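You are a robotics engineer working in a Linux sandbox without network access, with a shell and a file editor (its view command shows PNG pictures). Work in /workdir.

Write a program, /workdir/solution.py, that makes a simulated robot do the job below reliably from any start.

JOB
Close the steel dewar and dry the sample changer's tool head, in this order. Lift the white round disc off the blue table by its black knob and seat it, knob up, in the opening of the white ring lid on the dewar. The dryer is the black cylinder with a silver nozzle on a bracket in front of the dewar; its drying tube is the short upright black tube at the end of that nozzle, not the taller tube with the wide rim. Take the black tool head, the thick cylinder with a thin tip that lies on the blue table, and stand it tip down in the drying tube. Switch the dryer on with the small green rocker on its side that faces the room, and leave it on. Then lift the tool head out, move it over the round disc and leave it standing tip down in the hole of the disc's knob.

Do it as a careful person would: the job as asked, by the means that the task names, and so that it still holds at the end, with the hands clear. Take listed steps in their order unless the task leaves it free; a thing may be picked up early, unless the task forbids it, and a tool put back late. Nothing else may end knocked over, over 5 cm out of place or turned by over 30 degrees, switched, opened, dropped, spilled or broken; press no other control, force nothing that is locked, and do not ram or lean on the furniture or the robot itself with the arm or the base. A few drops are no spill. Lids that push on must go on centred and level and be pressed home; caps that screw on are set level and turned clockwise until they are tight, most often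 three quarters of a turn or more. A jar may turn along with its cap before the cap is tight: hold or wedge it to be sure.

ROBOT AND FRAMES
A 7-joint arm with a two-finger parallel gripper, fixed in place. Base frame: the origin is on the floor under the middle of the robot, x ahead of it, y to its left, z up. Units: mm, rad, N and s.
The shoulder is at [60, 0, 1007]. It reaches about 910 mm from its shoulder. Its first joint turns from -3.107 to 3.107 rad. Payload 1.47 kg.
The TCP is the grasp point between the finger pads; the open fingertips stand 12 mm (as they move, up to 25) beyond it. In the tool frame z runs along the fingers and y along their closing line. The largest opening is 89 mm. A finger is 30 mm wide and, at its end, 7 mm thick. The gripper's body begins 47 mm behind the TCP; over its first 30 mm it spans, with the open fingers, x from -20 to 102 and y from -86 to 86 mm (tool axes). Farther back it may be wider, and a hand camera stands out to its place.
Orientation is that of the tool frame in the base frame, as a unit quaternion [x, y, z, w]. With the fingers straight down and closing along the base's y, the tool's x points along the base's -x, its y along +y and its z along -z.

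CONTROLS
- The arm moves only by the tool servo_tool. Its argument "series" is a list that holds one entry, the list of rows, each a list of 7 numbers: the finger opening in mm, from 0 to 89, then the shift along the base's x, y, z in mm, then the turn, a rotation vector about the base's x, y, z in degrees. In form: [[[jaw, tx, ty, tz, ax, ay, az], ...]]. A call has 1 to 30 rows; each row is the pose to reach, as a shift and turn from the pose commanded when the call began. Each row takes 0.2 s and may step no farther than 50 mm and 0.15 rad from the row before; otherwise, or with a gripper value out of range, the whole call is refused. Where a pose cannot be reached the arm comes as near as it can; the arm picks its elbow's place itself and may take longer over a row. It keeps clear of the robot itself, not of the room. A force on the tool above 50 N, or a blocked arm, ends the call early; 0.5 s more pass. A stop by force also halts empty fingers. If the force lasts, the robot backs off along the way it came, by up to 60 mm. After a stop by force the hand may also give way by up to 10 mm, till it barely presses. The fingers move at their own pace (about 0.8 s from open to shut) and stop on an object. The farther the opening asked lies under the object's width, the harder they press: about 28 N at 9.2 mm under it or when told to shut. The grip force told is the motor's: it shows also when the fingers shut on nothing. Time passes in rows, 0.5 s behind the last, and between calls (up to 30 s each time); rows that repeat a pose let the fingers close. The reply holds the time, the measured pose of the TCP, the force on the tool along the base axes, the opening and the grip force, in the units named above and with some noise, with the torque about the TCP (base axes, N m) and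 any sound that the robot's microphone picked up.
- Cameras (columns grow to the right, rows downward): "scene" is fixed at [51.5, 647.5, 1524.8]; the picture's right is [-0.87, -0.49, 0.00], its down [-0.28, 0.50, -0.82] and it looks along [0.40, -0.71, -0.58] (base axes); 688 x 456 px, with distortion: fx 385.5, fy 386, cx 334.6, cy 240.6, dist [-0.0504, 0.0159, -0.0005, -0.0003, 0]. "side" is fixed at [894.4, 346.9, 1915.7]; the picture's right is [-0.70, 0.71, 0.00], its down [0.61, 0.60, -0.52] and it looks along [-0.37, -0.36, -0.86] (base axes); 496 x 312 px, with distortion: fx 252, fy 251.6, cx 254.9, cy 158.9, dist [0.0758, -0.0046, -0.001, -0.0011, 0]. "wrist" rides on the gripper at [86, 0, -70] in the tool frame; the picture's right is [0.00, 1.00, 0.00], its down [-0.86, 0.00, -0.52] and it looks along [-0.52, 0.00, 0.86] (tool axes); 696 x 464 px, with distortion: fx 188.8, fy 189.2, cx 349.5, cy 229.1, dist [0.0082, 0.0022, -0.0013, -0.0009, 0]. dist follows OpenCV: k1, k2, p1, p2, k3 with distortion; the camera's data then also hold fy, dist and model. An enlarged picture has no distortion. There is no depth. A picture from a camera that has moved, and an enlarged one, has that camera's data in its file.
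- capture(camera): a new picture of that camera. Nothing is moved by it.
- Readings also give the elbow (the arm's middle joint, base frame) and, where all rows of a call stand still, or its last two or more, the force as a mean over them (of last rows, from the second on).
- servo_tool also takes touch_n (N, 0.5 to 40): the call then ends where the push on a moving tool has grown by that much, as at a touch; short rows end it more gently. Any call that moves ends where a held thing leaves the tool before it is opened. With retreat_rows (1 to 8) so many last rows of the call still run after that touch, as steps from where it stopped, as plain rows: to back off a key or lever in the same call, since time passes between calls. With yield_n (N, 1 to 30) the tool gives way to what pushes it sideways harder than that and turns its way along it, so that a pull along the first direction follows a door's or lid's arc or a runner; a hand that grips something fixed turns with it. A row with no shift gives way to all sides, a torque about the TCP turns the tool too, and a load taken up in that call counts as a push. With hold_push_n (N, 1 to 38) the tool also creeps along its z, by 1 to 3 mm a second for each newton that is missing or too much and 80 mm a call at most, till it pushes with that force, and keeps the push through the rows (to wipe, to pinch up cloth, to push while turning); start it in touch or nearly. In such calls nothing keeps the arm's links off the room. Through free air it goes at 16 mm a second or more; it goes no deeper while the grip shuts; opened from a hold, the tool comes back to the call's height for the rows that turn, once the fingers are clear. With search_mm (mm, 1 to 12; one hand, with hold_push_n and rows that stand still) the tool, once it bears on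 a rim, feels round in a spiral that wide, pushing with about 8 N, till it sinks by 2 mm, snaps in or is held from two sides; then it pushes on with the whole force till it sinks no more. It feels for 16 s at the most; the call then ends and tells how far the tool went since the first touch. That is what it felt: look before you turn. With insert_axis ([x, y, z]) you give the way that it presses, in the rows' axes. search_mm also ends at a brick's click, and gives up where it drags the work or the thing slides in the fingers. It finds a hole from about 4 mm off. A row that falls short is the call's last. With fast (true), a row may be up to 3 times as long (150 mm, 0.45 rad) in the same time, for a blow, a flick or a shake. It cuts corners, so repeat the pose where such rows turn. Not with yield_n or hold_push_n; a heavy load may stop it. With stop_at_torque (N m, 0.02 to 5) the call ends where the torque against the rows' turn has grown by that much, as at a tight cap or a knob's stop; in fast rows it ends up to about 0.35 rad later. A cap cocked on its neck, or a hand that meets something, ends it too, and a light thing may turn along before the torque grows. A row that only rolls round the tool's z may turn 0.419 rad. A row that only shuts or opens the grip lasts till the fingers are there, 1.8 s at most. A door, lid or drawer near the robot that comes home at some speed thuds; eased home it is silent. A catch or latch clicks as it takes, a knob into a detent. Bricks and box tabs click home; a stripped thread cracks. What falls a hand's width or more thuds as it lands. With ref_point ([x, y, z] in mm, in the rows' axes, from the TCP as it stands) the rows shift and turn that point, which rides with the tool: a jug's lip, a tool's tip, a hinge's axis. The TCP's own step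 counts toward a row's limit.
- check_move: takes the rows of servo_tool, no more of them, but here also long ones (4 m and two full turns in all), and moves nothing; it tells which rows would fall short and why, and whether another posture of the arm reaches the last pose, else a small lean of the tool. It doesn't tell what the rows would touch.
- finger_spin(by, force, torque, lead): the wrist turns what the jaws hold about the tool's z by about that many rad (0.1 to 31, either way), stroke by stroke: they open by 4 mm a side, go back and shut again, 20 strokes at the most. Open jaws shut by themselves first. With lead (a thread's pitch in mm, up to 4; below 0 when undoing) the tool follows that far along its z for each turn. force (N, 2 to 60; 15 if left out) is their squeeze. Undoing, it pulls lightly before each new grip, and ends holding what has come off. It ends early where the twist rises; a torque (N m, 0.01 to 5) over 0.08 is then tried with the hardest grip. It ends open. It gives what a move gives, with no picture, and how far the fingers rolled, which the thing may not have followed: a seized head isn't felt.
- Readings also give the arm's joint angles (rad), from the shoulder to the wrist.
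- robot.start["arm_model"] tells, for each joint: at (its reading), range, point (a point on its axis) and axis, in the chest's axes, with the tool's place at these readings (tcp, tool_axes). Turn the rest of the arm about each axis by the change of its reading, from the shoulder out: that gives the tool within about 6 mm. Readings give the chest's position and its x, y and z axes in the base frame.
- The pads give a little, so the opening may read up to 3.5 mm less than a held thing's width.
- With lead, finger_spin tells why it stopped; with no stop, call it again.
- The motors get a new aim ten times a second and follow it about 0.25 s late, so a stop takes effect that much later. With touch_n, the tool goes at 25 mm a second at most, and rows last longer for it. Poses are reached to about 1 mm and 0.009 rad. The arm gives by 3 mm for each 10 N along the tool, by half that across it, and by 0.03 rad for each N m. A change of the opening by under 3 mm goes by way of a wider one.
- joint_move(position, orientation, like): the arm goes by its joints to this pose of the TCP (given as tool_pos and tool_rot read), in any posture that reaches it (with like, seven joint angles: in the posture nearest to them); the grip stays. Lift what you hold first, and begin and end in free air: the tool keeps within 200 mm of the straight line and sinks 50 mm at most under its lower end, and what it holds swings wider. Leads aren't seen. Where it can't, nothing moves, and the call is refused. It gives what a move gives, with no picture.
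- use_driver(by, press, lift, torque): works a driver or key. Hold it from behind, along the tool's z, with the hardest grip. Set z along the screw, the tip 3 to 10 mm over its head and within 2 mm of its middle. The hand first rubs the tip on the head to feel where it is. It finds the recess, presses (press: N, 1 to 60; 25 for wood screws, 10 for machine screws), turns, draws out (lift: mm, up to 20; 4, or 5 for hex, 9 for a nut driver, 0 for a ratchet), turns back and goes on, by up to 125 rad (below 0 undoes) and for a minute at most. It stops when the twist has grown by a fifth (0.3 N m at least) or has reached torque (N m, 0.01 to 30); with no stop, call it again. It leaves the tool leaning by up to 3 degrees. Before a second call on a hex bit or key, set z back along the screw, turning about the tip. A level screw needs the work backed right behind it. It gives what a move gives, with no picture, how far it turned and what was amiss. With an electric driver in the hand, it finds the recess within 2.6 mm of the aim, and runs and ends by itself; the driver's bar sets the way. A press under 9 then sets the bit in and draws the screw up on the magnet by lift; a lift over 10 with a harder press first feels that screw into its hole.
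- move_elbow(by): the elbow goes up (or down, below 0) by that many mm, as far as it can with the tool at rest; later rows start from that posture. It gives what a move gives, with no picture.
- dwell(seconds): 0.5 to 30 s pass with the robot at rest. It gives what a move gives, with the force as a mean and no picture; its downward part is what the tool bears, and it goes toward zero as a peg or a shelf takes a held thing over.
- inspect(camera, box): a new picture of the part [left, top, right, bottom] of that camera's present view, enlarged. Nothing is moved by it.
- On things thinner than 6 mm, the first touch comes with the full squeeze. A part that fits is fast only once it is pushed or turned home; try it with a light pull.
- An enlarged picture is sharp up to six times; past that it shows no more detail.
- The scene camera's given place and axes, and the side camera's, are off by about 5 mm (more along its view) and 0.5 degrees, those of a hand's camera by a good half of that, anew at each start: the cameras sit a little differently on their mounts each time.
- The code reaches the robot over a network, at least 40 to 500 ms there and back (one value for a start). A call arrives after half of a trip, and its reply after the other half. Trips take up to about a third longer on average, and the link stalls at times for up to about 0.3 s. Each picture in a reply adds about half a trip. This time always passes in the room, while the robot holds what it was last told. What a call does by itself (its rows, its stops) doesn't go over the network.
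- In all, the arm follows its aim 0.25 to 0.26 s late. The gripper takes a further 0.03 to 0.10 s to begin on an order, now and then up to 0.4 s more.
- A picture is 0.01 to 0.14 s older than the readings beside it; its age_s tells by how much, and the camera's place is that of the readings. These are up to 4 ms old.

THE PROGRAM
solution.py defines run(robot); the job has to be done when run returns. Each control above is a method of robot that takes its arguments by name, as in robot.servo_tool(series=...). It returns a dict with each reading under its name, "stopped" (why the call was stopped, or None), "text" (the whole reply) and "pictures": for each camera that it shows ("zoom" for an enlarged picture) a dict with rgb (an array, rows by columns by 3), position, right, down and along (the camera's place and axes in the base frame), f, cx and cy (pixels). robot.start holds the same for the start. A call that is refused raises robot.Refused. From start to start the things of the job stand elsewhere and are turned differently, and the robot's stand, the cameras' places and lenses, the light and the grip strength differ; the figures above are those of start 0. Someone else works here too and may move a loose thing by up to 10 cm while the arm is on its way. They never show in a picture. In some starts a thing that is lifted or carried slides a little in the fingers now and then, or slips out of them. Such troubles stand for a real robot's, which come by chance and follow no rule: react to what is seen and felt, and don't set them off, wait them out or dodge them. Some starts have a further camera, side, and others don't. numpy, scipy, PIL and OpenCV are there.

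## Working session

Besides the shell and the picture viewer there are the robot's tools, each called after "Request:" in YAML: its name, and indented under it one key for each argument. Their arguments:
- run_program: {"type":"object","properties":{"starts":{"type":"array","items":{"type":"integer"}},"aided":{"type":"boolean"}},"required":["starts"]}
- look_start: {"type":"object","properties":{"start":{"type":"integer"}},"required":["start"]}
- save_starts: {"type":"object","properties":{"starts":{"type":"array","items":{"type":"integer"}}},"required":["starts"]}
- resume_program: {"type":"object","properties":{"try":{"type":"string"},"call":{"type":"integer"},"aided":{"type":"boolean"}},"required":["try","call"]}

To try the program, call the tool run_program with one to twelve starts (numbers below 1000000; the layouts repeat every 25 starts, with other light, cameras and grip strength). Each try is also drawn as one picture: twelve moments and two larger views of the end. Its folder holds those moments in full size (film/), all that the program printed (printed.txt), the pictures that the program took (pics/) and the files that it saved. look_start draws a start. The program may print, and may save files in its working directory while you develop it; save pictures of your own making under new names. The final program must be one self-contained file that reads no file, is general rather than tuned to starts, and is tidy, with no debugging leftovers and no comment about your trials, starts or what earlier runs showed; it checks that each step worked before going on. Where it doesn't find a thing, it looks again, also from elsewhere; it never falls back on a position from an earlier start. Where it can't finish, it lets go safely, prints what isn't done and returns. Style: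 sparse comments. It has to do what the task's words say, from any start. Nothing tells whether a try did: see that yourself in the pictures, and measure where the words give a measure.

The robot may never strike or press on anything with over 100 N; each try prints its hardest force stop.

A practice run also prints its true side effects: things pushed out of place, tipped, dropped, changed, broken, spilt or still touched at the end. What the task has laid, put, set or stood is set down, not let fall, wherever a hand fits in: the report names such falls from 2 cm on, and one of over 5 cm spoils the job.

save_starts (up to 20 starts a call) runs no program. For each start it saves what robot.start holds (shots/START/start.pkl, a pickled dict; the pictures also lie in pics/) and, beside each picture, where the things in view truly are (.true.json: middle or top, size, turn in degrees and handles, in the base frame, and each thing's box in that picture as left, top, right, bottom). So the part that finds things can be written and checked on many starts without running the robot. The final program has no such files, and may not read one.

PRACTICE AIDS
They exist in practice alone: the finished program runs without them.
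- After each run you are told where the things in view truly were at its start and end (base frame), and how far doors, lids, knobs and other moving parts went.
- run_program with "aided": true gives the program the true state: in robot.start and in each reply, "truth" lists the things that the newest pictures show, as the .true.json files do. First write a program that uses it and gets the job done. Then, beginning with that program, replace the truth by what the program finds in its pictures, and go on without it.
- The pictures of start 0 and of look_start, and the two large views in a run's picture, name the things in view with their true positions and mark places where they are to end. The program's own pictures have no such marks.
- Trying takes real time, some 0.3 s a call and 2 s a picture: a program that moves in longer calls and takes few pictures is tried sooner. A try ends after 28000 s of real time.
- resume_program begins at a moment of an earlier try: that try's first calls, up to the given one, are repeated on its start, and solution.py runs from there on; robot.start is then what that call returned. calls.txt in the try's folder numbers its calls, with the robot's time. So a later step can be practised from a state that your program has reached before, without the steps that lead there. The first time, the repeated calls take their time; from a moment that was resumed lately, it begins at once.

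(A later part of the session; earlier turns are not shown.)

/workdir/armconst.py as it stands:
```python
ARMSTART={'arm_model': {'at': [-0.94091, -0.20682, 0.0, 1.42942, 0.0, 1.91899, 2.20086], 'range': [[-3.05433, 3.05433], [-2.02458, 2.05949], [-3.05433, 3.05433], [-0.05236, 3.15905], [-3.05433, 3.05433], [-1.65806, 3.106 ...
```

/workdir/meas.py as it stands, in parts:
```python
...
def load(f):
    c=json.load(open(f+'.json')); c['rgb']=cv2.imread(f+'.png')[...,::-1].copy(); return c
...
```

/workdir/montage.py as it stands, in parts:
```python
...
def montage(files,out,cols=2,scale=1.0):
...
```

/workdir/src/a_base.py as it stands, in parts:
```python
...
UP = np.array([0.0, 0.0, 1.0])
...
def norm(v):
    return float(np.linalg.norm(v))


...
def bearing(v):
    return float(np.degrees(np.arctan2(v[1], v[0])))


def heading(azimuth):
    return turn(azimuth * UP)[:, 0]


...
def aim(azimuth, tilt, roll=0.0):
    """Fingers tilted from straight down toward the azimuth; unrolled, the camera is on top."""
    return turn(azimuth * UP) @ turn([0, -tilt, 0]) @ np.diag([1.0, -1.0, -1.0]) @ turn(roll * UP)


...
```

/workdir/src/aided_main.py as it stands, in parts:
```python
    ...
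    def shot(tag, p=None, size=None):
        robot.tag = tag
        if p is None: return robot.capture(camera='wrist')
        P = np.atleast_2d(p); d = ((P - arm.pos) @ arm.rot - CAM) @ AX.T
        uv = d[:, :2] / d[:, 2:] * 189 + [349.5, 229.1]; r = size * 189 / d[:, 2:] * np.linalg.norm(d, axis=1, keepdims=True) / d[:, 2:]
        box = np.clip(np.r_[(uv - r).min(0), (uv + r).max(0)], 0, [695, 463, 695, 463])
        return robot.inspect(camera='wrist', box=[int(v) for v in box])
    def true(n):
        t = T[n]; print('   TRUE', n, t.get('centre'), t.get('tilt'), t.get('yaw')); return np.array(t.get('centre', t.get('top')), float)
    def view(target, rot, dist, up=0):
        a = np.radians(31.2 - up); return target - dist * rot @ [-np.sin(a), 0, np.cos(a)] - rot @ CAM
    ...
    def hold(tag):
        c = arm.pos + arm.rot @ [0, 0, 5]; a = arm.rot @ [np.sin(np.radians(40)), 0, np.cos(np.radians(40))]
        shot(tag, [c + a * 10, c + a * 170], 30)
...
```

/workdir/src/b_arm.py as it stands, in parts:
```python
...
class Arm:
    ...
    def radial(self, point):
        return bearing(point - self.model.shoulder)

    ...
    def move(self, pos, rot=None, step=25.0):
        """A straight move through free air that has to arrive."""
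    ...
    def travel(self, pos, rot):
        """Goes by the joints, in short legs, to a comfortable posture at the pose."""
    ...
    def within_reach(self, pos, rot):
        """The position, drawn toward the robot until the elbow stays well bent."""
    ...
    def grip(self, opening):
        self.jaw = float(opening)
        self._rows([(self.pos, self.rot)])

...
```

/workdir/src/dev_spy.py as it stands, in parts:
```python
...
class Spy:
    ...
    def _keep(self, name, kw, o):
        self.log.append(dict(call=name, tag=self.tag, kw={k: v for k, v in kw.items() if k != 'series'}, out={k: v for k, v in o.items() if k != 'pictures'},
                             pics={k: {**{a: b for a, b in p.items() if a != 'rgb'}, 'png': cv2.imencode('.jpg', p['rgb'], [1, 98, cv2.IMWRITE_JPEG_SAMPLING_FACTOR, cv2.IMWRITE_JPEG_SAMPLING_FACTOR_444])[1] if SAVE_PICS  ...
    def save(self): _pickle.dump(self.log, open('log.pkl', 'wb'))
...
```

```bash
cd /workdir && cat src/dev_spy.py src/aided_main.py meas.py montage.py; ls runs/013_start19 runs/013_start19/pics | head -120; cat runs/013_start19/printed.txt | cut -c1-220
```

```text
import pickle as _pickle
class Spy:
    def __init__(self, robot):
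        self.r = robot; self.Refused = robot.Refused; self.start = dict(robot.start); self.n = 0; self.log = []
        if 'arm_model' not in self.start: self.start.update(ARMSTART)
        self.truth = {t['name']: t for t in robot.start.get('truth', [])}
        self.tag = 'start'; self.last = robot.start
        self._keep('start', {}, robot.start)
    def _keep(self, name, kw, o):
        self.log.append(dict(call=name, tag=self.tag, kw={k: v for k, v in kw.items() if k != 'series'}, out={k: v for k, v in o.items() if k != 'pictures'},
                             pics={k: {**{a: b for a, b in p.items() if a != 'rgb'}, 'png': cv2.imencode('.jpg', p['rgb'], [1, 98, cv2.IMWRITE_JPEG_SAMPLING_FACTOR, cv2.IMWRITE_JPEG_SAMPLING_FACTOR_444])[1] if SAVE_PICS else None} for k, p in o.get('pictures', {}).items()}, last={k: v for k, v in self.last.items() if k not in ('pictures', 'truth')}))
    def save(self): _pickle.dump(self.log, open('log.pkl', 'wb'))
    def __getattr__(self, name):
        def call(**kw):
            self.n += 1
            try: o = getattr(self.r, name)(**kw)
            except self.r.Refused as e:
                print('#%d %s REFUSED %s' % (self.n, name, e)); raise
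            self.truth.update({t['name']: t for t in o.get('truth', [])})
            if 'tool_pos' in o:
                self.last = o
                extra = [l for l in o['text'].splitlines() if l.startswith(('heard', 'out of'))]
                print('#%d %s t=%.0f p=%s F=%s o=%s q=%s %s %s' % (self.n, name[:5], o['t'], o['tool_pos'], o['ft_force'], o['opening'], np.round(o['joint angles'], 2).tolist(), (o['stopped'] or '')[:90], extra or ''))
            self._keep(name, kw, o)
            return o
        return call
SAVE_PICS = False

def run(robot):
    robot = Spy(robot)
    try: aided(robot)
    except Trouble as e: print('TROUBLE', e)
    finally: robot.save()

def aided(robot):
    arm = Arm(robot); T = robot.truth
    CAM = np.array([86.3, 0, -70.4]); AX = np.array([[0, 1, 0], [-.8557, 0, -.5175], [-.5175, 0, .8557]])
    def shot(tag, p=None, size=None):
        robot.tag = tag
        if p is None: return robot.capture(camera='wrist')
        P = np.atleast_2d(p); d = ((P - arm.pos) @ arm.rot - CAM) @ AX.T
        uv = d[:, :2] / d[:, 2:] * 189 + [349.5, 229.1]; r = size * 189 / d[:, 2:] * np.linalg.norm(d, axis=1, keepdims=True) / d[:, 2:]
        box = np.clip(np.r_[(uv - r).min(0), (uv + r).max(0)], 0, [695, 463, 695, 463])
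        return robot.inspect(camera='wrist', box=[int(v) for v in box])
    def true(n):
        t = T[n]; print('   TRUE', n, t.get('centre'), t.get('tilt'), t.get('yaw')); return np.array(t.get('centre', t.get('top')), float)
    def view(target, rot, dist, up=0):
        a = np.radians(31.2 - up); return target - dist * rot @ [-np.sin(a), 0, np.cos(a)] - rot @ CAM
    D = true('ring lid seat'); yaw = T['ring lid seat']['yaw'] + 90; S = turn(yaw * UP)
    for k, (tilt, roll, dist) in enumerate([(40, 0, 240), (40, 80, 240), (40, -80, 240), (68, 0, 270)][::-1]):
        R = aim(arm.radial(D), tilt, roll); arm.travel(D - R[:, 2] * dist + (60 * UP if tilt > 60 else 0), R)
        if roll == 0: shot('lidwide%d' % k)
        shot('lid%d' % k, D, 175)
    tube = at_height(D + S @ [-244, -386, 0], 927.5)
    R = aim(arm.radial(tube), 42); arm.travel(view(tube, R, 300), R)
    shot('tubewide'); shot('tube0', tube, 80)
    K = at_height(D + S @ [0, 400, 0], 808)
    R = aim(arm.radial(K), 31); arm.travel(view(K, R, 400), R)
    shot('tablewide')
    for attempt in range(3):
        K = at_height(true('round disc'), 808)
        R = aim(yaw + 90, 3)
        arm.travel(K + [0, 0, 290] + S @ [-30, 0, 0], R)
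        arm.jaw = 80; arm.move(K + [0, 0, 110] - R[:, 2] * 18.5, R)
        shot('dischover', K, 120)
        K = at_height(true('round disc'), 808)
        arm.move(K + [0, 0, 30] - R[:, 2] * 18.5, R)
        arm.line(K - [0, 0, 8] - R[:, 2] * 18.5, R, step=3, touch=3)
        shot('discdown', K, 110)
        if norm(true('round disc')[:2] - K[:2]) > 4:
            arm.move(arm.pos + 100 * UP); continue
        arm.line(arm.pos + 2.3 * UP, R); arm.grip(0)
        try:
            arm.move(arm.pos + 15 * UP, step=4); print('weight', arm.weight())
            shot('discheld', arm.pos + R[:, 2] * 18.5, 110); true('round disc')
            away = max(0, 350 - norm((K - D)[:2])) * unit(at_height(K - D, 0))
            arm.move(arm.pos + away + 20 * UP)
            arm.move(at_height(arm.pos, 1085))
            R = aim(arm.radial(D), 3); true('round disc')
            arm.travel(arm.within_reach(at_height(D, 1085), R), R)
            arm.move(D + [0, 0, 8 + 22] - R[:, 2] * 18.5, R)
            shot('discabove', arm.pos + R[:, 2] * 18.5, 110)
            off = true('round disc') - arm.pos
            arm.move(at_height(D - off, arm.pos[2]), R)
            arm.line(arm.pos - 28 * UP, R, step=2, touch=4)
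            shot('discin', D, 110); true('round disc')
            arm.grip(82); arm.move(arm.pos + 25 * UP)
            arm.jaw = 89
            R = aim(arm.radial(D), 38); arm.move(view(D, R, 270), R)
            shot('discseated', D, 120); true('round disc')
            break
        except Trouble as e:
            print('LOST', e); arm.rest(1); shot('lost'); robot.capture(camera='scene'); true('round disc')
            arm.grip(89); arm.move(at_height(arm.pos, 1100))
    H = at_height(D + S @ [-27, 640, 0], 820)
    R = aim(arm.radial(H), 35); arm.travel(view(H, R, 380), R)
    shot('toolwide'); shot('toolzoom', H, 130)
    def hold(tag):
        c = arm.pos + arm.rot @ [0, 0, 5]; a = arm.rot @ [np.sin(np.radians(40)), 0, np.cos(np.radians(40))]
        shot(tag, [c + a * 10, c + a * 170], 30)
    def insert(hole, tag):
        R = aim(arm.radial(hole) - 20, 40, 180)
        arm.travel(arm.within_reach(at_height(hole, 1250), R), R)
        arm.move(hole + [0, 0, 175 + (60 if tag == 'tube' else 35)], R)
        hold(tag + 'above'); c = true('tool head'); off = c - arm.pos - 92.5 * UP
        arm.move(hole + 10 * UP - off, R)
        hold(tag + 'near'); true('tool head')
        arm.line(hole - 52 * UP - off, R, step=3, touch=4)
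        hold(tag + 'in'); true('tool head')
        arm.grip(89); arm.rest(1); true('tool head')
        g = arm.pos
        arm.move(g - R[:, 2] * 30 - heading(bearing(R[:, 2])) * 45, R)
        shot(tag + 'stands', [hole, hole + 130 * UP], 45); true('tool head')
        return g, R
    for attempt in range(3):
        H = true('tool head'); az = T['tool head']['yaw'] + 90 + 31
        a = heading(az) * np.cos(np.radians(7)) - UP * np.sin(np.radians(7))
        R = aim(az, 43); g = at_height(H - a * 76.5, 830) - R[:, 2] * 5
        arm.travel(g - R[:, 2] * 80, R)
        shot('toolpre', [H - a * 90, H + a * 90], 35)
        if norm(true('tool head') - H) > 3: continue
        arm.line(g, R, step=10, touch=5)
        hold('toolat')
        if norm(true('tool head') - H) > 3:
            arm.move(g - R[:, 2] * 80); continue
        arm.grip(0)
        try:
            arm.move(arm.pos + 30 * UP, step=6); print('weight', arm.weight())
            hold('toolheld'); true('tool head')
            arm.move(arm.pos + 150 * UP)
            arm.travel(arm.within_reach(at_height(arm.pos, 1230), R), R)
            g, R = insert(tube, 'tube')
            break
        except Trouble as e:
            print('LOST', e); arm.rest(1); shot('lost'); robot.capture(camera='scene'); true('tool head')
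            arm.grip(89); arm.move(at_height(arm.pos, max(arm.pos[2], 1000)))
    back, Rt = arm.pos, R
    arm.move(back + S @ [-100, 0, 50]); arm.grip(0)
    SW = at_height(D + S @ [-285, -230, 0], 863)
    R = aim(yaw - 12, 55); e = R @ [15, 0, 24.4]; out = -heading(yaw)
    arm.travel(SW + 90 * out + 200 * UP - e, R)
    shot('switchwide'); shot('switch0', SW, 70)
    arm.move(SW + 70 * out + 6 * UP - e, R)
    shot('switch1', SW, 45)
    arm.move(SW + 12 * out + 6 * UP - e, R)
    arm.line(SW - 8 * out + 6 * UP - e, R, step=1.5, touch=6)
    arm.move(SW + 70 * out + 6 * UP - e, R)
    shot('switch2', SW, 45); print('SWITCH', T.get('dryer switch', {}).get('now'))
    arm.move(SW + 90 * out + 200 * UP - e, R); arm.grip(89)
    arm.travel(back + S @ [-100, 0, 50], Rt); arm.move(back, Rt)
    shot('tubestands2', [tube, tube + 130 * UP], 45); c = true('tool head')
    g = g + at_height((c - tube) * 1.8, 0)
    arm.line(g, Rt, step=10, touch=5); hold('regrip'); arm.grip(0)
    arm.move(arm.pos + 70 * UP, step=8); hold('toolheld2'); true('tool head')
    arm.move(arm.within_reach(at_height(arm.pos, 1250), Rt))
    insert(at_height(true('round disc'), 1039), 'knob')
    arm.move(arm.pos + 60 * UP - heading(bearing(arm.rot[:, 2])) * 60)
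import numpy as np, cv2, json
from scipy.ndimage import map_coordinates
from scipy.optimize import least_squares
def load(f):
    c=json.load(open(f+'.json')); c['rgb']=cv2.imread(f+'.png')[...,::-1].copy(); return c
def project(c,P):
    d=np.asarray(P,float)-c['position']
    z=d@c['along']; x=d@c['right']/z; y=d@c['down']/z
    if c.get('dist') is not None:
        k1,k2,p1,p2,k3=c['dist']; r=x*x+y*y; s=1+r*(k1+r*(k2+r*k3))
        x,y=x*s+2*p1*x*y+p2*(r+2*x*x),y*s+p1*(r+2*y*y)+2*p2*x*y
    return np.stack([c['cx']+c['f']*x,c['cy']+c.get('fy',c['f'])*y],-1)
def ray(c,uv):
    K=np.array([[c['f'],0,c['cx']],[0,c.get('fy',c['f']),c['cy']],[0,0,1]])
    n=cv2.undistortPoints(np.array(uv,float).reshape(-1,1,2),K,np.array(c.get('dist',[0]*5),float)).reshape(-1,2)
    d=n[:,:1]*c['right']+n[:,1:]*c['down']+np.array(c['along']); return d/np.linalg.norm(d,axis=1)[:,None]
def onplane(c,uv,z):
    d=ray(c,uv); o=np.array(c['position']); return o+d*((z-o[2])/d[:,2])[:,None]
def ortho(c,ctr,half,res,ex=(1,0,0),ey=(0,-1,0)):
    g=np.arange(-half,half+res/2,res); X,Y=np.meshgrid(g,g)
    P=np.array(ctr,float)+X[...,None]*np.array(ex)+Y[...,None]*np.array(ey)
    uv=project(c,P).astype(np.float32)
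    return cv2.remap(c['rgb'],uv[...,0],uv[...,1],cv2.INTER_CUBIC)
def radial(c,ctr,r0,r1,n=90,step=.1):
    a=np.linspace(0,2*np.pi,n,endpoint=False); r=np.arange(r0,r1,step)
    P=np.array(ctr,float)+np.stack([np.cos(a)[:,None]*r,np.sin(a)[:,None]*r,0*a[:,None]*r],-1)
    uv=project(c,P); g=c['rgb'].astype(float).mean(2)
    return a,r,map_coordinates(g,[uv[...,1],uv[...,0]],order=1,cval=np.nan)
def circ(cs,ctr,r,w,sign,free_z=False):
    from scipy.ndimage import gaussian_filter1d
    x=np.r_[ctr,r].astype(float)
    for it in range(3):
        obs=[]
        for c in cs:
            a,rr,I=radial(c,x[:3],x[3]-w,x[3]+w)
            G=gaussian_filter1d(I,3,axis=1,order=1)*sign; ok=np.isfinite(G).all(1)
            k=np.nanargmax(np.nan_to_num(G),1); P=x[:3]+np.c_[np.cos(a)*rr[k],np.sin(a)*rr[k],0*a]
            obs.append((c,project(c,P[ok])))
        def res(v):
            z=v[2] if free_z else ctr[2]
            return np.concatenate([np.linalg.norm(onplane(c,uv,z)[:,:2]-v[:2],axis=1)-v[3] for c,uv in obs])
        s=least_squares(res,x,loss='cauchy',f_scale=.2); x=s.x; w=max(w*.6,1)
    return np.round(x,2),round(float(np.median(abs(s.fun))),2)
import sys,cv2,numpy as np
def montage(files,out,cols=2,scale=1.0):
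    ims=[cv2.imread(f) if isinstance(f,str) else f for f in files]
    ims=[cv2.resize(i,None,fx=scale,fy=scale,interpolation=cv2.INTER_AREA if scale<1 else cv2.INTER_CUBIC) for i in ims]
    h=max(i.shape[0] for i in ims); w=max(i.shape[1] for i in ims)
    rows=(len(ims)+cols-1)//cols
    M=np.zeros((rows*h,cols*w,3),np.uint8)
    for k,i in enumerate(ims):
        M[k//cols*h:k//cols*h+i.shape[0],k%cols*w:k%cols*w+i.shape[1]]=i
    cv2.imwrite(out,M)
if __name__=='__main__':
    montage(sys.argv[4:],sys.argv[1],int(sys.argv[2]),float(sys.argv[3]))
runs/013_start19:
calls.txt
film
film.png
log.pkl
pics
printed.txt
solution.py

runs/013_start19/pics:
000_scene.json
000_scene.png
000_side.json
000_side.png
000_wrist.json
000_wrist.png
007_wrist.json
007_wrist.png
009_zoom.json
009_zoom.png
018_zoom.json
018_zoom.png
025_zoom.json
025_zoom.png
029_wrist.json
029_wrist.png
030_zoom.json
030_zoom.png
033_wrist.json
033_wrist.png
034_zoom.json
034_zoom.png
038_wrist.json
038_wrist.png
042_zoom.json
042_zoom.png
046_zoom.json
046_zoom.png
052_zoom.json
052_zoom.png
058_zoom.json
058_zoom.png
062_zoom.json
062_zoom.png
066_zoom.json
066_zoom.png
070_wrist.json
070_wrist.png
071_zoom.json
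071_zoom.png
074_zoom.json
074_zoom.png
076_zoom.json
076_zoom.png
081_zoom.json
081_zoom.png
090_zoom.json
090_zoom.png
092_zoom.json
092_zoom.png
094_zoom.json
094_zoom.png
099_zoom.json
099_zoom.png
104_wrist.json
104_wrist.png
105_zoom.json
105_zoom.png
107_zoom.json
107_zoom.png
112_zoom.json
112_zoom.png
118_zoom.json
118_zoom.png
120_zoom.json
120_zoom.png
124_zoom.json
124_zoom.png
128_zoom.json
128_zoom.png
   TRUE ring lid seat None None -90.0
#1 joint t=2 p=[242.8, -56.9, 1248.5] F=[-0.7, -1.0, 0.4] o=88.7 q=[-0.08, -0.8, 0.16, 1.91, -0.35, 1.98, 2.06]  
#2 joint t=4 p=[178.7, -87.4, 1217.4] F=[-0.5, 0.5, -0.8] o=88.7 q=[1.31, -1.19, 0.12, 2.28, -0.86, 2.51, 2.05]  
#3 joint_move REFUSED it found no way there; nothing moved
#4 servo t=11 p=[208.5, -111.9, 1184.3] F=[-0.5, -0.4, -0.4] o=88.7 q=[1.61, -1.49, 0.2, 2.55, -1.05, 2.55, 1.69]  
#5 servo t=16 p=[226.3, -120.7, 1169.9] F=[-0.6, -0.1, -0.6] o=88.7 q=[1.83, -1.65, 0.31, 2.76, -1.23, 2.63, 1.34]  
#8 joint t=19 p=[203.0, -86.1, 1151.3] F=[-0.6, -0.7, 0.0] o=88.7 q=[1.31, -1.48, 0.22, 2.68, -0.93, 2.32, 0.72]  
#9 joint t=20 p=[215.9, -50.9, 1123.7] F=[-0.1, -0.4, -0.2] o=88.7 q=[0.57, -1.37, 0.16, 2.62, -0.61, 1.83, -0.04]  
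#10 joint t=22 p=[270.9, -60.4, 1131.7] F=[-0.4, -0.7, 0.5] o=88.7 q=[-0.0, -1.22, 0.07, 2.53, -0.32, 1.47, -0.7]  
#11 joint_move REFUSED it found no way there; nothing moved
#12 servo t=29 p=[305.0, -140.4, 1173.7] F=[0.1, 0.1, -0.6] o=88.7 q=[0.0, -1.16, -0.17, 2.46, -0.46, 1.27, -0.88]  
#13 servo t=31 p=[304.9, -177.3, 1191.4] F=[0.4, -0.3, 0.0] o=88.7 q=[-0.01, -1.15, -0.24, 2.43, -0.53, 1.21, -0.93]  
#15 joint_move REFUSED it found no way there; nothing moved
#16 servo t=39 p=[298.6, -170.4, 1193.2] F=[-0.3, -0.1, 0.9] o=88.7 q=[-0.39, -1.12, -0.09, 2.45, -0.21, 1.13, 0.06]  
#17 servo t=45 p=[302.6, -175.1, 1192.7] F=[0.0, 0.2, 0.2] o=88.7 q=[-0.56, -1.1, -0.03, 2.46, -0.06, 1.08, 1.2]  
#18 servo t=47 p=[304.5, -177.8, 1191.7] F=[0.4, -0.1, 0.5] o=88.7 q=[-0.58, -1.09, -0.02, 2.46, -0.05, 1.07, 1.44]  
#20 joint_move REFUSED it found no way there; nothing moved
#21 servo t=54 p=[304.4, -177.0, 1191.6] F=[-0.7, -0.5, -0.5] o=88.7 q=[-0.18, -1.13, -0.18, 2.45, -0.4, 1.15, 0.35]  
#24 joint t=56 p=[322.6, -355.2, 1190.6] F=[0.7, -0.9, -0.4] o=88.7 q=[-0.78, -0.61, -0.09, 2.25, -0.2, 0.8, 0.18]  
#25 joint t=59 p=[172.7, -581.3, 1112.2] F=[0.5, -0.6, -0.6] o=88.7 q=[-1.33, -0.09, -0.04, 2.05, -0.01, 0.45, 0.01]  
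#28 joint t=62 p=[470.2, -234.8, 1127.3] F=[-0.5, -1.0, 0.2] o=88.7 q=[-0.49, -0.47, -0.03, 2.3, -0.01, 0.68, 0.01]  
#29 joint t=64 p=[394.7, 119.2, 1103.4] F=[0.7, 0.1, 0.4] o=88.7 q=[0.33, -0.85, 0.01, 2.54, 0.01, 0.91, -0.0]  
   TRUE round disc [451.0, 119.0, 815.0] 0 174.0
#31 joint t=67 p=[421.0, 118.7, 1098.2] F=[-0.9, 0.3, -0.7] o=88.7 q=[0.3, -0.34, -0.01, 2.01, 0.05, 1.46, -1.29]  
#32 servo t=69 p=[450.6, 118.0, 936.1] F=[-0.8, -0.1, -0.8] o=79.9 q=[0.29, -0.18, -0.02, 2.33, 0.06, 0.98, -1.33]  
   TRUE round disc [451.0, 119.0, 815.0] 0 174.0
#34 servo t=71 p=[451.2, 117.8, 856.3] F=[0.1, -0.4, 0.6] o=79.9 q=[0.3, -0.04, -0.02, 2.44, 0.08, 0.73, -1.35]  
#35 servo t=74 p=[451.8, 117.7, 824.3] F=[-0.5, -0.4, 1.0] o=79.9 q=[0.3, 0.04, -0.02, 2.47, 0.08, 0.63, -1.35] stopped in row 13: the force on the tool changed by as much as was asked; the commanded po 
   TRUE round disc [451.0, 119.0, 815.0] 0 174.0
#37 servo t=75 p=[451.7, 117.6, 826.1] F=[0.5, 0.3, 0.1] o=79.9 q=[0.29, 0.03, -0.02, 2.46, 0.09, 0.64, -1.37]  
#38 servo t=77 p=[451.9, 118.1, 827.3] F=[-0.9, -0.3, 2.7] o=70.5 q=[0.3, 0.03, -0.02, 2.46, 0.08, 0.64, -1.36]  
#39 servo t=79 p=[451.4, 118.7, 841.3] F=[0.1, 0.1, -1.9] o=70.5 q=[0.29, -0.01, -0.02, 2.45, 0.08, 0.68, -1.36]  
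#40 dwell t=80 p=[451.3, 118.6, 841.2] F=[-1.8, 0.0, -2.3] o=70.5 q=[0.29, -0.01, -0.02, 2.45, 0.08, 0.68, -1.36]  
weight 2.48
   TRUE round disc [451.0, 120.0, 829.0] 0 174.0
#42 servo t=81 p=[451.4, 117.8, 861.4] F=[-0.3, -0.5, -2.6] o=70.5 q=[0.29, -0.05, -0.02, 2.44, 0.07, 0.74, -1.35]  
#43 servo t=84 p=[451.0, 118.7, 1085.1] F=[0.0, 0.0, -3.4] o=70.5 q=[0.28, -0.25, -0.02, 1.96, 0.05, 1.41, -1.31]  
   TRUE round disc [451.0, 119.0, 1072.0] 1 172.0
#44 joint t=86 p=[429.8, -268.7, 1084.8] F=[0.2, 0.0, -2.0] o=70.5 q=[-0.58, -0.11, -0.05, 1.84, -0.0, 1.37, 0.0]  
#45 servo t=88 p=[428.3, -266.9, 1056.7] F=[-0.8, 0.4, -3.1] o=70.5 q=[-0.57, -0.13, -0.05, 1.94, -0.01, 1.28, 0.0]  
   TRUE round disc [429.0, -267.0, 1044.0] 1 46.0
#47 servo t=89 p=[427.8, -268.7, 1056.0] F=[-0.5, -1.2, -3.3] o=70.5 q=[-0.58, -0.12, -0.05, 1.93, -0.0, 1.28, 0.01]  
#48 servo t=92 p=[428.0, -267.6, 1036.5] F=[-0.6, 0.2, -0.5] o=70.5 q=[-0.57, -0.13, -0.05, 1.99, -0.02, 1.22, 0.01] stopped in row 14: the force on the tool changed by as much as was asked; the commanded po 
   TRUE round disc [428.0, -268.0, 1024.0] 0 46.0
#50 servo t=94 p=[427.2, -268.1, 1036.5] F=[0.5, -0.6, -0.3] o=82.2 q=[-0.57, -0.13, -0.05, 1.99, -0.01, 1.22, 0.0]  
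#51 servo t=94 p=[427.5, -268.1, 1061.4] F=[-0.6, 0.5, 0.8] o=82.2 q=[-0.57, -0.13, -0.06, 1.92, -0.01, 1.29, 0.0]  
#52 servo t=97 p=[383.4, -234.6, 1167.4] F=[-0.5, -0.2, -0.7] o=88.6 q=[-0.57, -0.74, -0.04, 2.37, -0.04, 0.85, 0.04]  
   TRUE round disc [428.0, -268.0, 1023.0] 0 46.0
#54 joint t=99 p=[485.4, 43.9, 1131.0] F=[0.0, 0.3, 0.2] o=88.6 q=[0.13, -0.63, -0.02, 2.4, -0.02, 0.74, 0.02]  
#55 joint t=100 p=[364.5, 331.1, 1092.2] F=[0.0, 0.1, -0.9] o=88.6 q=[0.81, -0.53, 0.02, 2.42, 0.01, 0.64, -0.0]  
   TRUE tool head [402.0, 372.0, 825.0] 83 -90.0
#58 joint t=104 p=[287.4, 302.9, 892.2] F=[0.3, 0.3, -0.3] o=88.6 q=[0.83, -0.42, 0.05, 2.85, -1.61, 0.21, 1.87]  
   TRUE tool head [402.0, 372.0, 825.0] 83 -90.0
#60 servo t=108 p=[334.6, 331.2, 833.1] F=[-0.4, -0.3, -0.3] o=88.6 q=[0.87, -0.02, -0.0, 2.6, -2.17, 0.26, 2.43]  
   TRUE tool head [402.0, 372.0, 825.0] 83 -90.0
#62 servo t=110 p=[334.4, 330.7, 833.0] F=[-0.3, 0.4, -0.3] o=56.2 q=[0.86, -0.02, -0.0, 2.6, -2.2, 0.26, 2.45]  
#63 servo t=112 p=[333.6, 330.5, 862.8] F=[-0.1, -0.2, -4.3] o=56.2 q=[0.83, -0.12, -0.0, 2.62, -2.0, 0.21, 2.22]  
#64 dwell t=114 p=[333.5, 330.6, 862.8] F=[0.9, 0.5, -4.5] o=56.2 q=[0.83, -0.12, -0.0, 2.62, -2.0, 0.21, 2.22]  
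weight 3.97
   TRUE tool head [402.0, 373.0, 854.0] 83 -90.0
#66 servo t=116 p=[333.7, 330.2, 1012.7] F=[1.0, -1.0, -3.9] o=56.2 q=[1.04, -0.56, -0.13, 2.68, -0.84, 0.42, 1.05]  
#67 joint t=118 p=[334.1, 330.0, 1230.6] F=[0.5, 0.6, -3.3] o=56.2 q=[0.92, -0.61, 0.07, 2.14, -0.32, 0.94, 0.55]  
#68 joint t=122 p=[562.7, 64.3, 1262.4] F=[0.0, -0.6, -3.6] o=56.2 q=[0.18, -0.32, 0.05, 1.82, -0.32, 0.99, -0.51]  
#69 joint t=124 p=[534.5, -346.8, 1268.6] F=[0.2, 0.1, -4.2] o=56.2 q=[-0.51, -0.03, -0.03, 1.5, -0.31, 1.02, -1.58]  
#70 joint t=126 p=[184.5, -654.0, 1250.4] F=[1.0, -0.5, -3.7] o=56.2 q=[-1.25, 0.27, -0.06, 1.17, -0.29, 1.07, -2.66]  
#71 servo t=128 p=[185.4, -654.7, 1161.7] F=[0.1, 0.7, -3.5] o=56.2 q=[-1.24, 0.2, -0.08, 1.53, -0.35, 0.8, -2.57]  
   TRUE tool head [182.0, -666.0, 1076.0] 11 -88.0
#73 servo t=130 p=[188.4, -642.2, 1116.8] F=[0.5, -0.3, -4.4] o=56.2 q=[-1.23, 0.15, -0.09, 1.7, -0.39, 0.66, -2.49]  
   TRUE tool head [186.0, -654.0, 1031.0] 11 -88.0
#75 servo t=132 p=[188.0, -642.5, 1103.6] F=[-0.1, -0.1, -2.7] o=56.2 q=[-1.23, 0.16, -0.1, 1.74, -0.41, 0.63, -2.48] stopped in row 7: the force on the tool changed by as much as was asked; the commanded pos 
   TRUE tool head [186.0, -654.0, 1018.0] 11 -88.0
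#77 servo t=134 p=[188.2, -643.0, 1103.5] F=[0.3, 0.3, 0.0] o=88.3 q=[-1.22, 0.16, -0.1, 1.73, -0.42, 0.64, -2.46]  ['heard: thud']
#78 dwell t=135 p=[188.2, -642.9, 1103.3] F=[0.7, -0.7, 0.0] o=88.3 q=[-1.22, 0.16, -0.1, 1.73, -0.42, 0.64, -2.46]  
   TRUE tool head [247.0, -650.0, 756.0] 7 -59.0
#79 servo t=137 p=[198.0, -578.0, 1126.5] F=[-0.5, -0.2, 0.1] o=88.3 q=[-1.17, -0.05, -0.09, 1.91, -0.48, 0.7, -2.39]  
   TRUE tool head [247.0, -650.0, 756.0] 7 -59.0
#81 servo t=140 p=[98.7, -578.8, 1175.4] F=[0.3, 0.3, -0.4] o=88.3 q=[-1.22, -0.13, -0.22, 1.87, -0.32, 0.74, -2.7]  
#82 servo t=142 p=[98.6, -578.7, 1176.6] F=[-0.4, 0.0, 0.6] o=0.3 q=[-1.22, -0.13, -0.22, 1.87, -0.31, 0.74, -2.7]  
#83 joint t=144 p=[25.8, -491.4, 1064.5] F=[-0.2, 0.4, 0.4] o=0.3 q=[-2.03, 0.12, -0.02, 1.83, 0.91, 1.55, -2.03]  
#86 servo t=147 p=[46.6, -493.0, 870.0] F=[0.3, 0.1, 0.3] o=0.3 q=[-1.99, 0.37, 0.03, 2.05, 1.02, 1.23, -2.38]  
#88 servo t=149 p=[103.3, -490.9, 870.4] F=[0.0, -0.6, -0.1] o=0.3 q=[-1.91, 0.31, 0.07, 2.14, 1.09, 1.13, -2.35]  
#89 servo t=152 p=[116.6, -492.7, 872.4] F=[-1.6, 0.7, 0.1] o=0.3 q=[-1.89, 0.3, 0.08, 2.14, 1.11, 1.12, -2.36] stopped in row 13: the force on the tool changed by as much as was asked; the commanded po ['heard: click']
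#90 servo t=153 p=[46.6, -491.8, 870.6] F=[-0.8, 0.8, 0.6] o=0.3 q=[-1.96, 0.36, -0.0, 2.05, 1.02, 1.24, -2.38]  
SWITCH -12.0
#92 servo t=156 p=[25.8, -491.7, 1065.0] F=[-0.7, 0.0, 0.3] o=0.3 q=[-1.96, 0.12, -0.08, 1.83, 0.92, 1.56, -2.03]  
#93 servo t=157 p=[25.9, -491.9, 1064.0] F=[-1.5, -0.2, 0.0] o=88.7 q=[-1.96, 0.12, -0.09, 1.83, 0.92, 1.55, -2.04]  
#94 joint t=160 p=[98.9, -577.8, 1176.5] F=[-0.5, -0.1, 1.0] o=88.7 q=[-1.38, -0.13, -0.07, 1.87, -0.28, 0.73, -2.72]  
#95 servo t=161 p=[196.9, -578.4, 1126.4] F=[-0.3, 0.0, -0.3] o=88.7 q=[-1.3, -0.04, 0.04, 1.9, -0.46, 0.7, -2.4]  
   TRUE tool head [247.0, -650.0, 756.0] 7 -59.0
#97 servo t=167 p=[300.1, -635.1, 1103.6] F=[0.8, 0.4, -0.8] o=88.7 q=[-1.18, 0.28, 0.07, 1.54, -0.58, 0.8, -2.22]  
#99 servo t=169 p=[299.9, -635.0, 1103.5] F=[-0.2, 0.1, -0.4] o=0.0 q=[-1.18, 0.28, 0.07, 1.55, -0.58, 0.8, -2.22]  
#100 servo t=172 p=[300.0, -635.3, 1173.1] F=[-1.4, 0.2, -0.1] o=0.0 q=[-1.17, 0.3, 0.08, 1.34, -0.51, 0.98, -2.33]  
   TRUE tool head [247.0, -650.0, 756.0] 7 -59.0
#102 servo t=174 p=[290.0, -607.0, 1250.0] F=[-0.3, -0.1, 0.2] o=0.0 q=[-1.15, 0.25, 0.09, 1.18, -0.47, 1.17, -2.41]  
   TRUE round disc [428.0, -268.0, 1023.0] 0 46.0
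#103 joint t=177 p=[428.0, -267.6, 1249.6] F=[0.0, -0.1, 1.1] o=0.0 q=[-0.55, -0.47, 0.03, 1.96, -0.33, 1.04, -2.6]  
#104 servo t=178 p=[428.0, -268.4, 1249.8] F=[0.3, 0.9, 0.6] o=0.0 q=[-0.55, -0.47, 0.03, 1.96, -0.33, 1.04, -2.6]  
   TRUE tool head [247.0, -650.0, 756.0] 7 -59.0
#106 servo t=181 p=[511.7, -89.9, 1430.1] F=[-0.1, 0.2, 0.0] o=0.0 q=[-0.04, 0.3, 0.51, 0.42, -0.99, 2.04, -2.38]  ['out of reach, approached as far as the arm can: row 11 (row 11: the arm is stretched; short by 6.0 mm a
TROUBLE a pose is out of reach
```

```bash
cd /workdir && python3 -c "
import pickle
L=pickle.load(open('runs/013_start19/log.pkl','rb'))
for i,l in enumerate(L):
    if l['pics']: print(i,l['tag'],list(l['pics']),[ (k,round(v['f'])) for k,v in l['pics'].items()])
"; cat runs/013_start19/calls.txt | head -20; P=runs/013_start19/pics; python3 montage.py v/a.png 3 0.8 $P/062_zoom.png $P/066_zoom.png $P/071_zoom.png $P/074_zoom.png $P/076_zoom.png $P/081_zoom.png
```

```text
0 start ['scene', 'wrist', 'side'] [('scene', 326), ('wrist', 189), ('side', 246)]
5 lidwide0 ['wrist'] [('wrist', 189)]
6 lid0 ['zoom'] [('zoom', 499)]
12 lid1 ['zoom'] [('zoom', 397)]
16 lid2 ['zoom'] [('zoom', 395)]
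18 lidwide3 ['wrist'] [('wrist', 189)]
19 lid3 ['zoom'] [('zoom', 395)]
22 tubewide ['wrist'] [('wrist', 189)]
23 tube0 ['zoom'] [('zoom', 862)]
26 tablewide ['wrist'] [('wrist', 189)]
29 dischover ['zoom'] [('zoom', 416)]
32 discdown ['zoom'] [('zoom', 244)]
37 discheld ['zoom'] [('zoom', 248)]
42 discabove ['zoom'] [('zoom', 249)]
45 discin ['zoom'] [('zoom', 269)]
49 discseated ['zoom'] [('zoom', 516)]
52 toolwide ['wrist'] [('wrist', 189)]
53 toolzoom ['zoom'] [('zoom', 675)]
55 toolpre ['zoom'] [('zoom', 403)]
57 toolat ['zoom'] [('zoom', 310)]
61 toolheld ['zoom'] [('zoom', 310)]
68 tubeabove ['zoom'] [('zoom', 310)]
70 tubenear ['zoom'] [('zoom', 310)]
72 tubein ['zoom'] [('zoom', 310)]
76 tubestands ['zoom'] [('zoom', 492)]
80 switchwide ['wrist'] [('wrist', 189)]
81 switch0 ['zoom'] [('zoom', 1102)]
83 switch1 ['zoom'] [('zoom', 735)]
87 switch2 ['zoom'] [('zoom', 735)]
92 tubestands2 ['zoom'] [('zoom', 491)]
94 regrip ['zoom'] [('zoom', 310)]
97 toolheld2 ['zoom'] [('zoom', 310)]
101 knobabove ['zoom'] [('zoom', 310)]
1 2.1 s joint_move
2 4.5 s joint_move
3 11.4 s servo_tool
4 16.4 s servo_tool
5 16.6 s capture
6 16.8 s inspect
7 18.8 s joint_move
8 20.5 s joint_move
9 22.1 s joint_move
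10 28.9 s servo_tool
11 31.4 s servo_tool
12 31.5 s inspect
13 38.8 s servo_tool
14 45.4 s servo_tool
15 47.3 s servo_tool
16 47.4 s inspect
17 54.2 s servo_tool
18 54.3 s capture
19 54.5 s inspect
20 56.4 s joint_move
```

View /workdir/v/a.png

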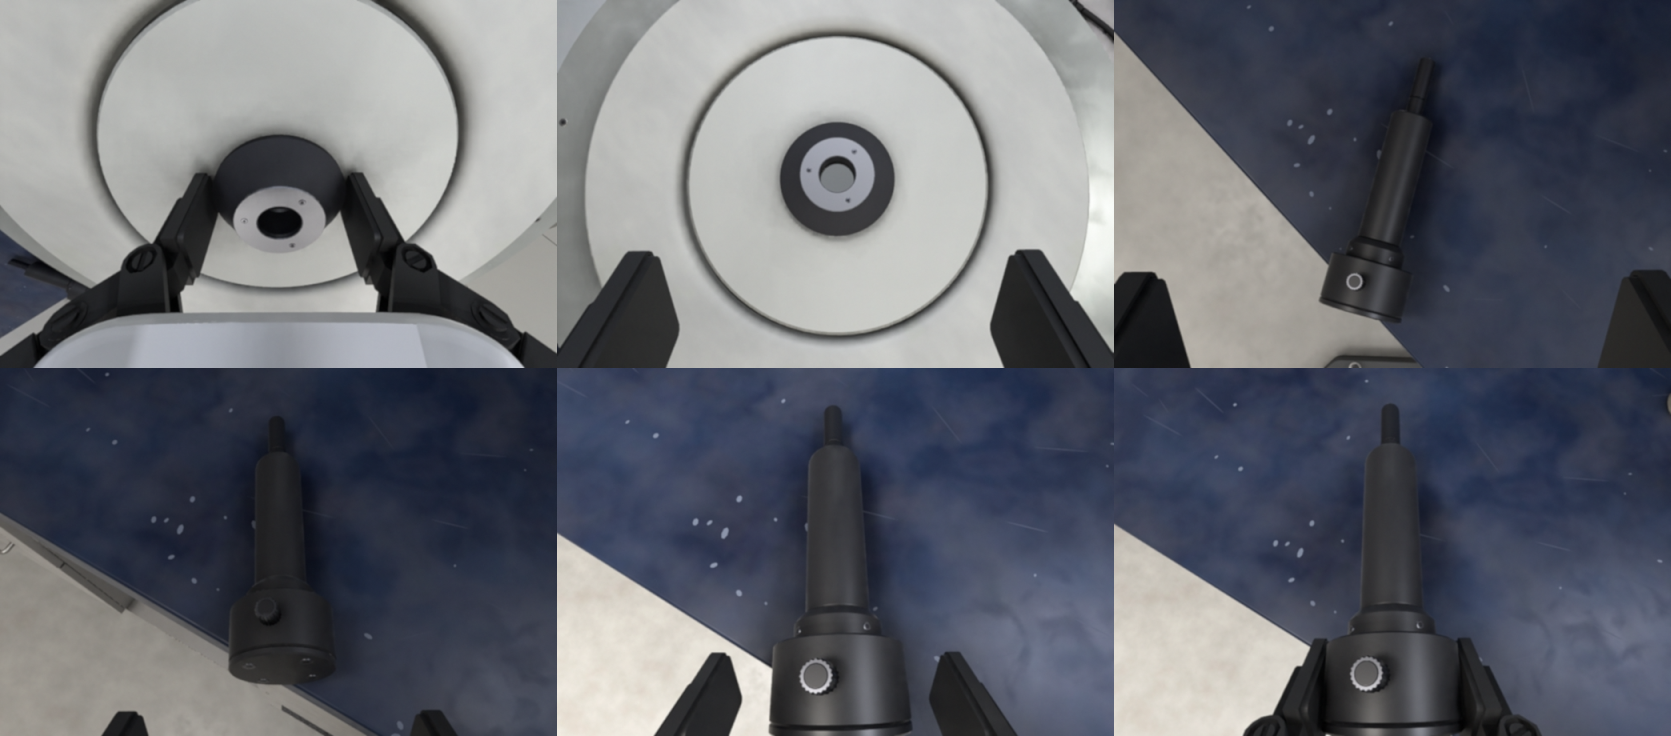

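```bash
cd /workdir && cat > logs.py <<'E'
import pickle, glob, os, cv2, json, numpy as np
def load(run):
    """list of (tag, pic dict with rgb, last readings, truth dict, file)"""
    L=pickle.load(open(run+'/log.pkl','rb'))
    files=sorted(glob.glob(run+'/pics/*.png'))
    files=[f for f in files if not os.path.basename(f).startswith('000_')]
    out=[]; k=0; T={}
    for i,l in enumerate(L):
        T=dict(T); T.update({t['name']:t for t in l['out'].get('truth',[])})
        for name,p in l['pics'].items():
            if i==0: f=run+'/pics/000_%s.png'%name
            else:
                if k>=len(files): continue
                f=files[k]; k+=1
            p=dict(p); p['file']=f
            out.append(dict(tag=l['tag'],name=name,pic=p,last=l['last'],truth=T,seen={t['name']:t for t in l['out'].get('truth',[])},file=f))
    return out
def rgb(e):
    e['pic']['rgb']=cv2.imread(e['file'])[...,::-1].copy(); return e['pic']
def get(run,tag):
    return [e for e in load(run) if e['tag']==tag]
if __name__=='__main__':
    import sys
    from montage import montage
    runs=sys.argv[3].split(','); tags=sys.argv[4:]
    fs=[e['file'] for r in runs for t in tags for e in get('runs/'+r,t)]
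    print(fs); montage(fs,'v/a.png',int(sys.argv[1]),float(sys.argv[2]))
E
python3 logs.py 3 0.8 013_start19,013_start0 tubeabove tubenear tubein
```

```text
['runs/013_start19/pics/090_zoom.png', 'runs/013_start19/pics/092_zoom.png', 'runs/013_start19/pics/094_zoom.png', 'runs/013_start0/pics/079_zoom.png', 'runs/013_start0/pics/081_zoom.png', 'runs/013_start0/pics/084_zoom.png']
```

View /workdir/v/a.png

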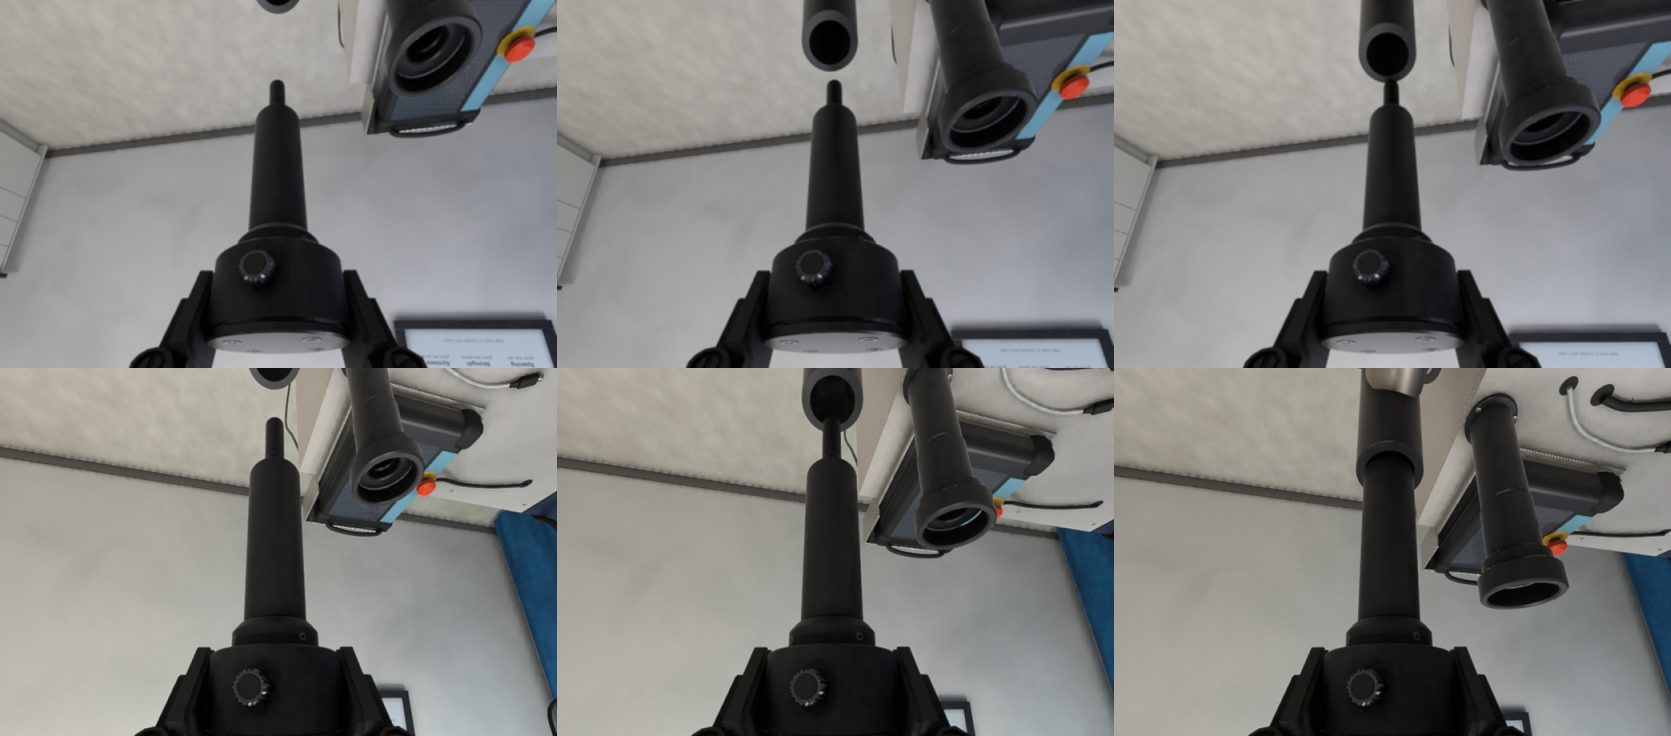

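```bash
cd /workdir && python3 - <<'E'
import re
s=open('src/dev_spy.py').read()
s=s.replace("class Spy:","_TRACE = []\ndef trace(*a): _TRACE.append(' '.join(str(x) for x in a))\nclass Spy:")
s=s.replace("print('#%d %s REFUSED","trace('#%d %s REFUSED").replace("print('#%d %s t=","trace('#%d %s t=")
s=s.replace("def save(self): _pickle.dump(self.log, open('log.pkl', 'wb'))","def save(self):\n        _pickle.dump(self.log, open('log.pkl', 'wb')); open('trace.txt', 'w').write('\\n'.join(_TRACE) + '\\n')")
s=s.replace("            self._keep(name, kw, o)\n            return o","""            else:
                trace('#%d %s %s' % (self.n, name, self.tag), *['| %s %s t%s y%s' % (t['name'], t.get('centre'), t.get('tilt'), t.get('yaw')) for t in o.get('truth', []) if t['name'] in ('round disc', 'tool head')])
            self._keep(name, kw, o)
            return o""")
open('src/dev_spy.py','w').write(s)
s=open('src/aided_main.py').read()
s=s.replace("print('   TRUE'","trace('   TRUE'").replace("print('weight'","trace('weight'")
s=s.replace("""    for k, (tilt, roll, dist) in enumerate([(40, 0, 240), (40, 80, 240), (40, -80, 240), (68, 0, 270)][::-1]):
        R = aim(arm.radial(D), tilt, roll); arm.travel(D - R[:, 2] * dist + (60 * UP if tilt > 60 else 0), R)
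        if roll == 0: shot('lidwide%d' % k)
""","""    for k, (az, tilt) in enumerate([(0, 35), (-70, 35), (0, 8), (70, 35)]):
        R = aim(arm.radial(D) + az, tilt); arm.travel(arm.within_reach(view(D, R, 270, 8), R), R)
        shot('lidwide%d' % k)
""")
s=s.replace("arm.travel(K + [0, 0, 290] + S @ [-30, 0, 0], R)","arm.travel(arm.within_reach(K + [0, 0, 270] + S @ [-30, 0, 0], R), R)")
s=s.replace("R = aim(arm.radial(D), 38); arm.move(view(D, R, 270), R)","R = aim(arm.radial(D), 30); arm.move(arm.within_reach(view(D, R, 250), R), R)")
s=s.replace("            arm.grip(82); arm.move","            print('disc placed', true('round disc') - D)\n            arm.grip(82); arm.move")
s=s.replace("""        hold(tag + 'above'); c = true('tool head'); off = c - arm.pos - 92.5 * UP
""","""        hold(tag + 'above'); c = true('tool head'); t = T['tool head']['tilt']
        if t > 2:
            sign = np.sign((c - arm.pos) @ heading(bearing(R[:, 2])) - 3); print('SLID', tag, t, sign, np.round((c - arm.pos) @ R))
            R = aim(bearing(R[:, 2]), 40 - sign * t, 180); arm.move(arm.pos + 10 * UP, R); hold(tag + 'above2'); c = true('tool head')
        off = c - arm.pos - 92.5 * UP
""")
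s=s.replace("if norm(true('tool head') - H) > 3: continue","if norm(true('tool head') - H) > 3: print('MOVED tool pre', true('tool head') - H, T['tool head']['yaw']); continue")
s=s.replace("            arm.move(g - R[:, 2] * 80); continue","            print('MOVED tool at', true('tool head') - H, T['tool head']['yaw']); arm.move(g - R[:, 2] * 80); continue")
s=s.replace("            arm.move(arm.pos + 100 * UP); continue","            print('MOVED disc', true('round disc') - K); arm.move(arm.pos + 100 * UP); continue")
s=s.replace("print('LOST', e)","print('LOST', e, arm.pos, arm.heard)")
open('src/aided_main.py','w').write(s)
E
cat > mk_aided.sh <<'E'
cat src/a_base.py src/b_arm.py armconst.py src/dev_spy.py src/aided_main.py > solution.py
E
sh mk_aided.sh; python3 -c "import solution"
```

```text
(no output)
```

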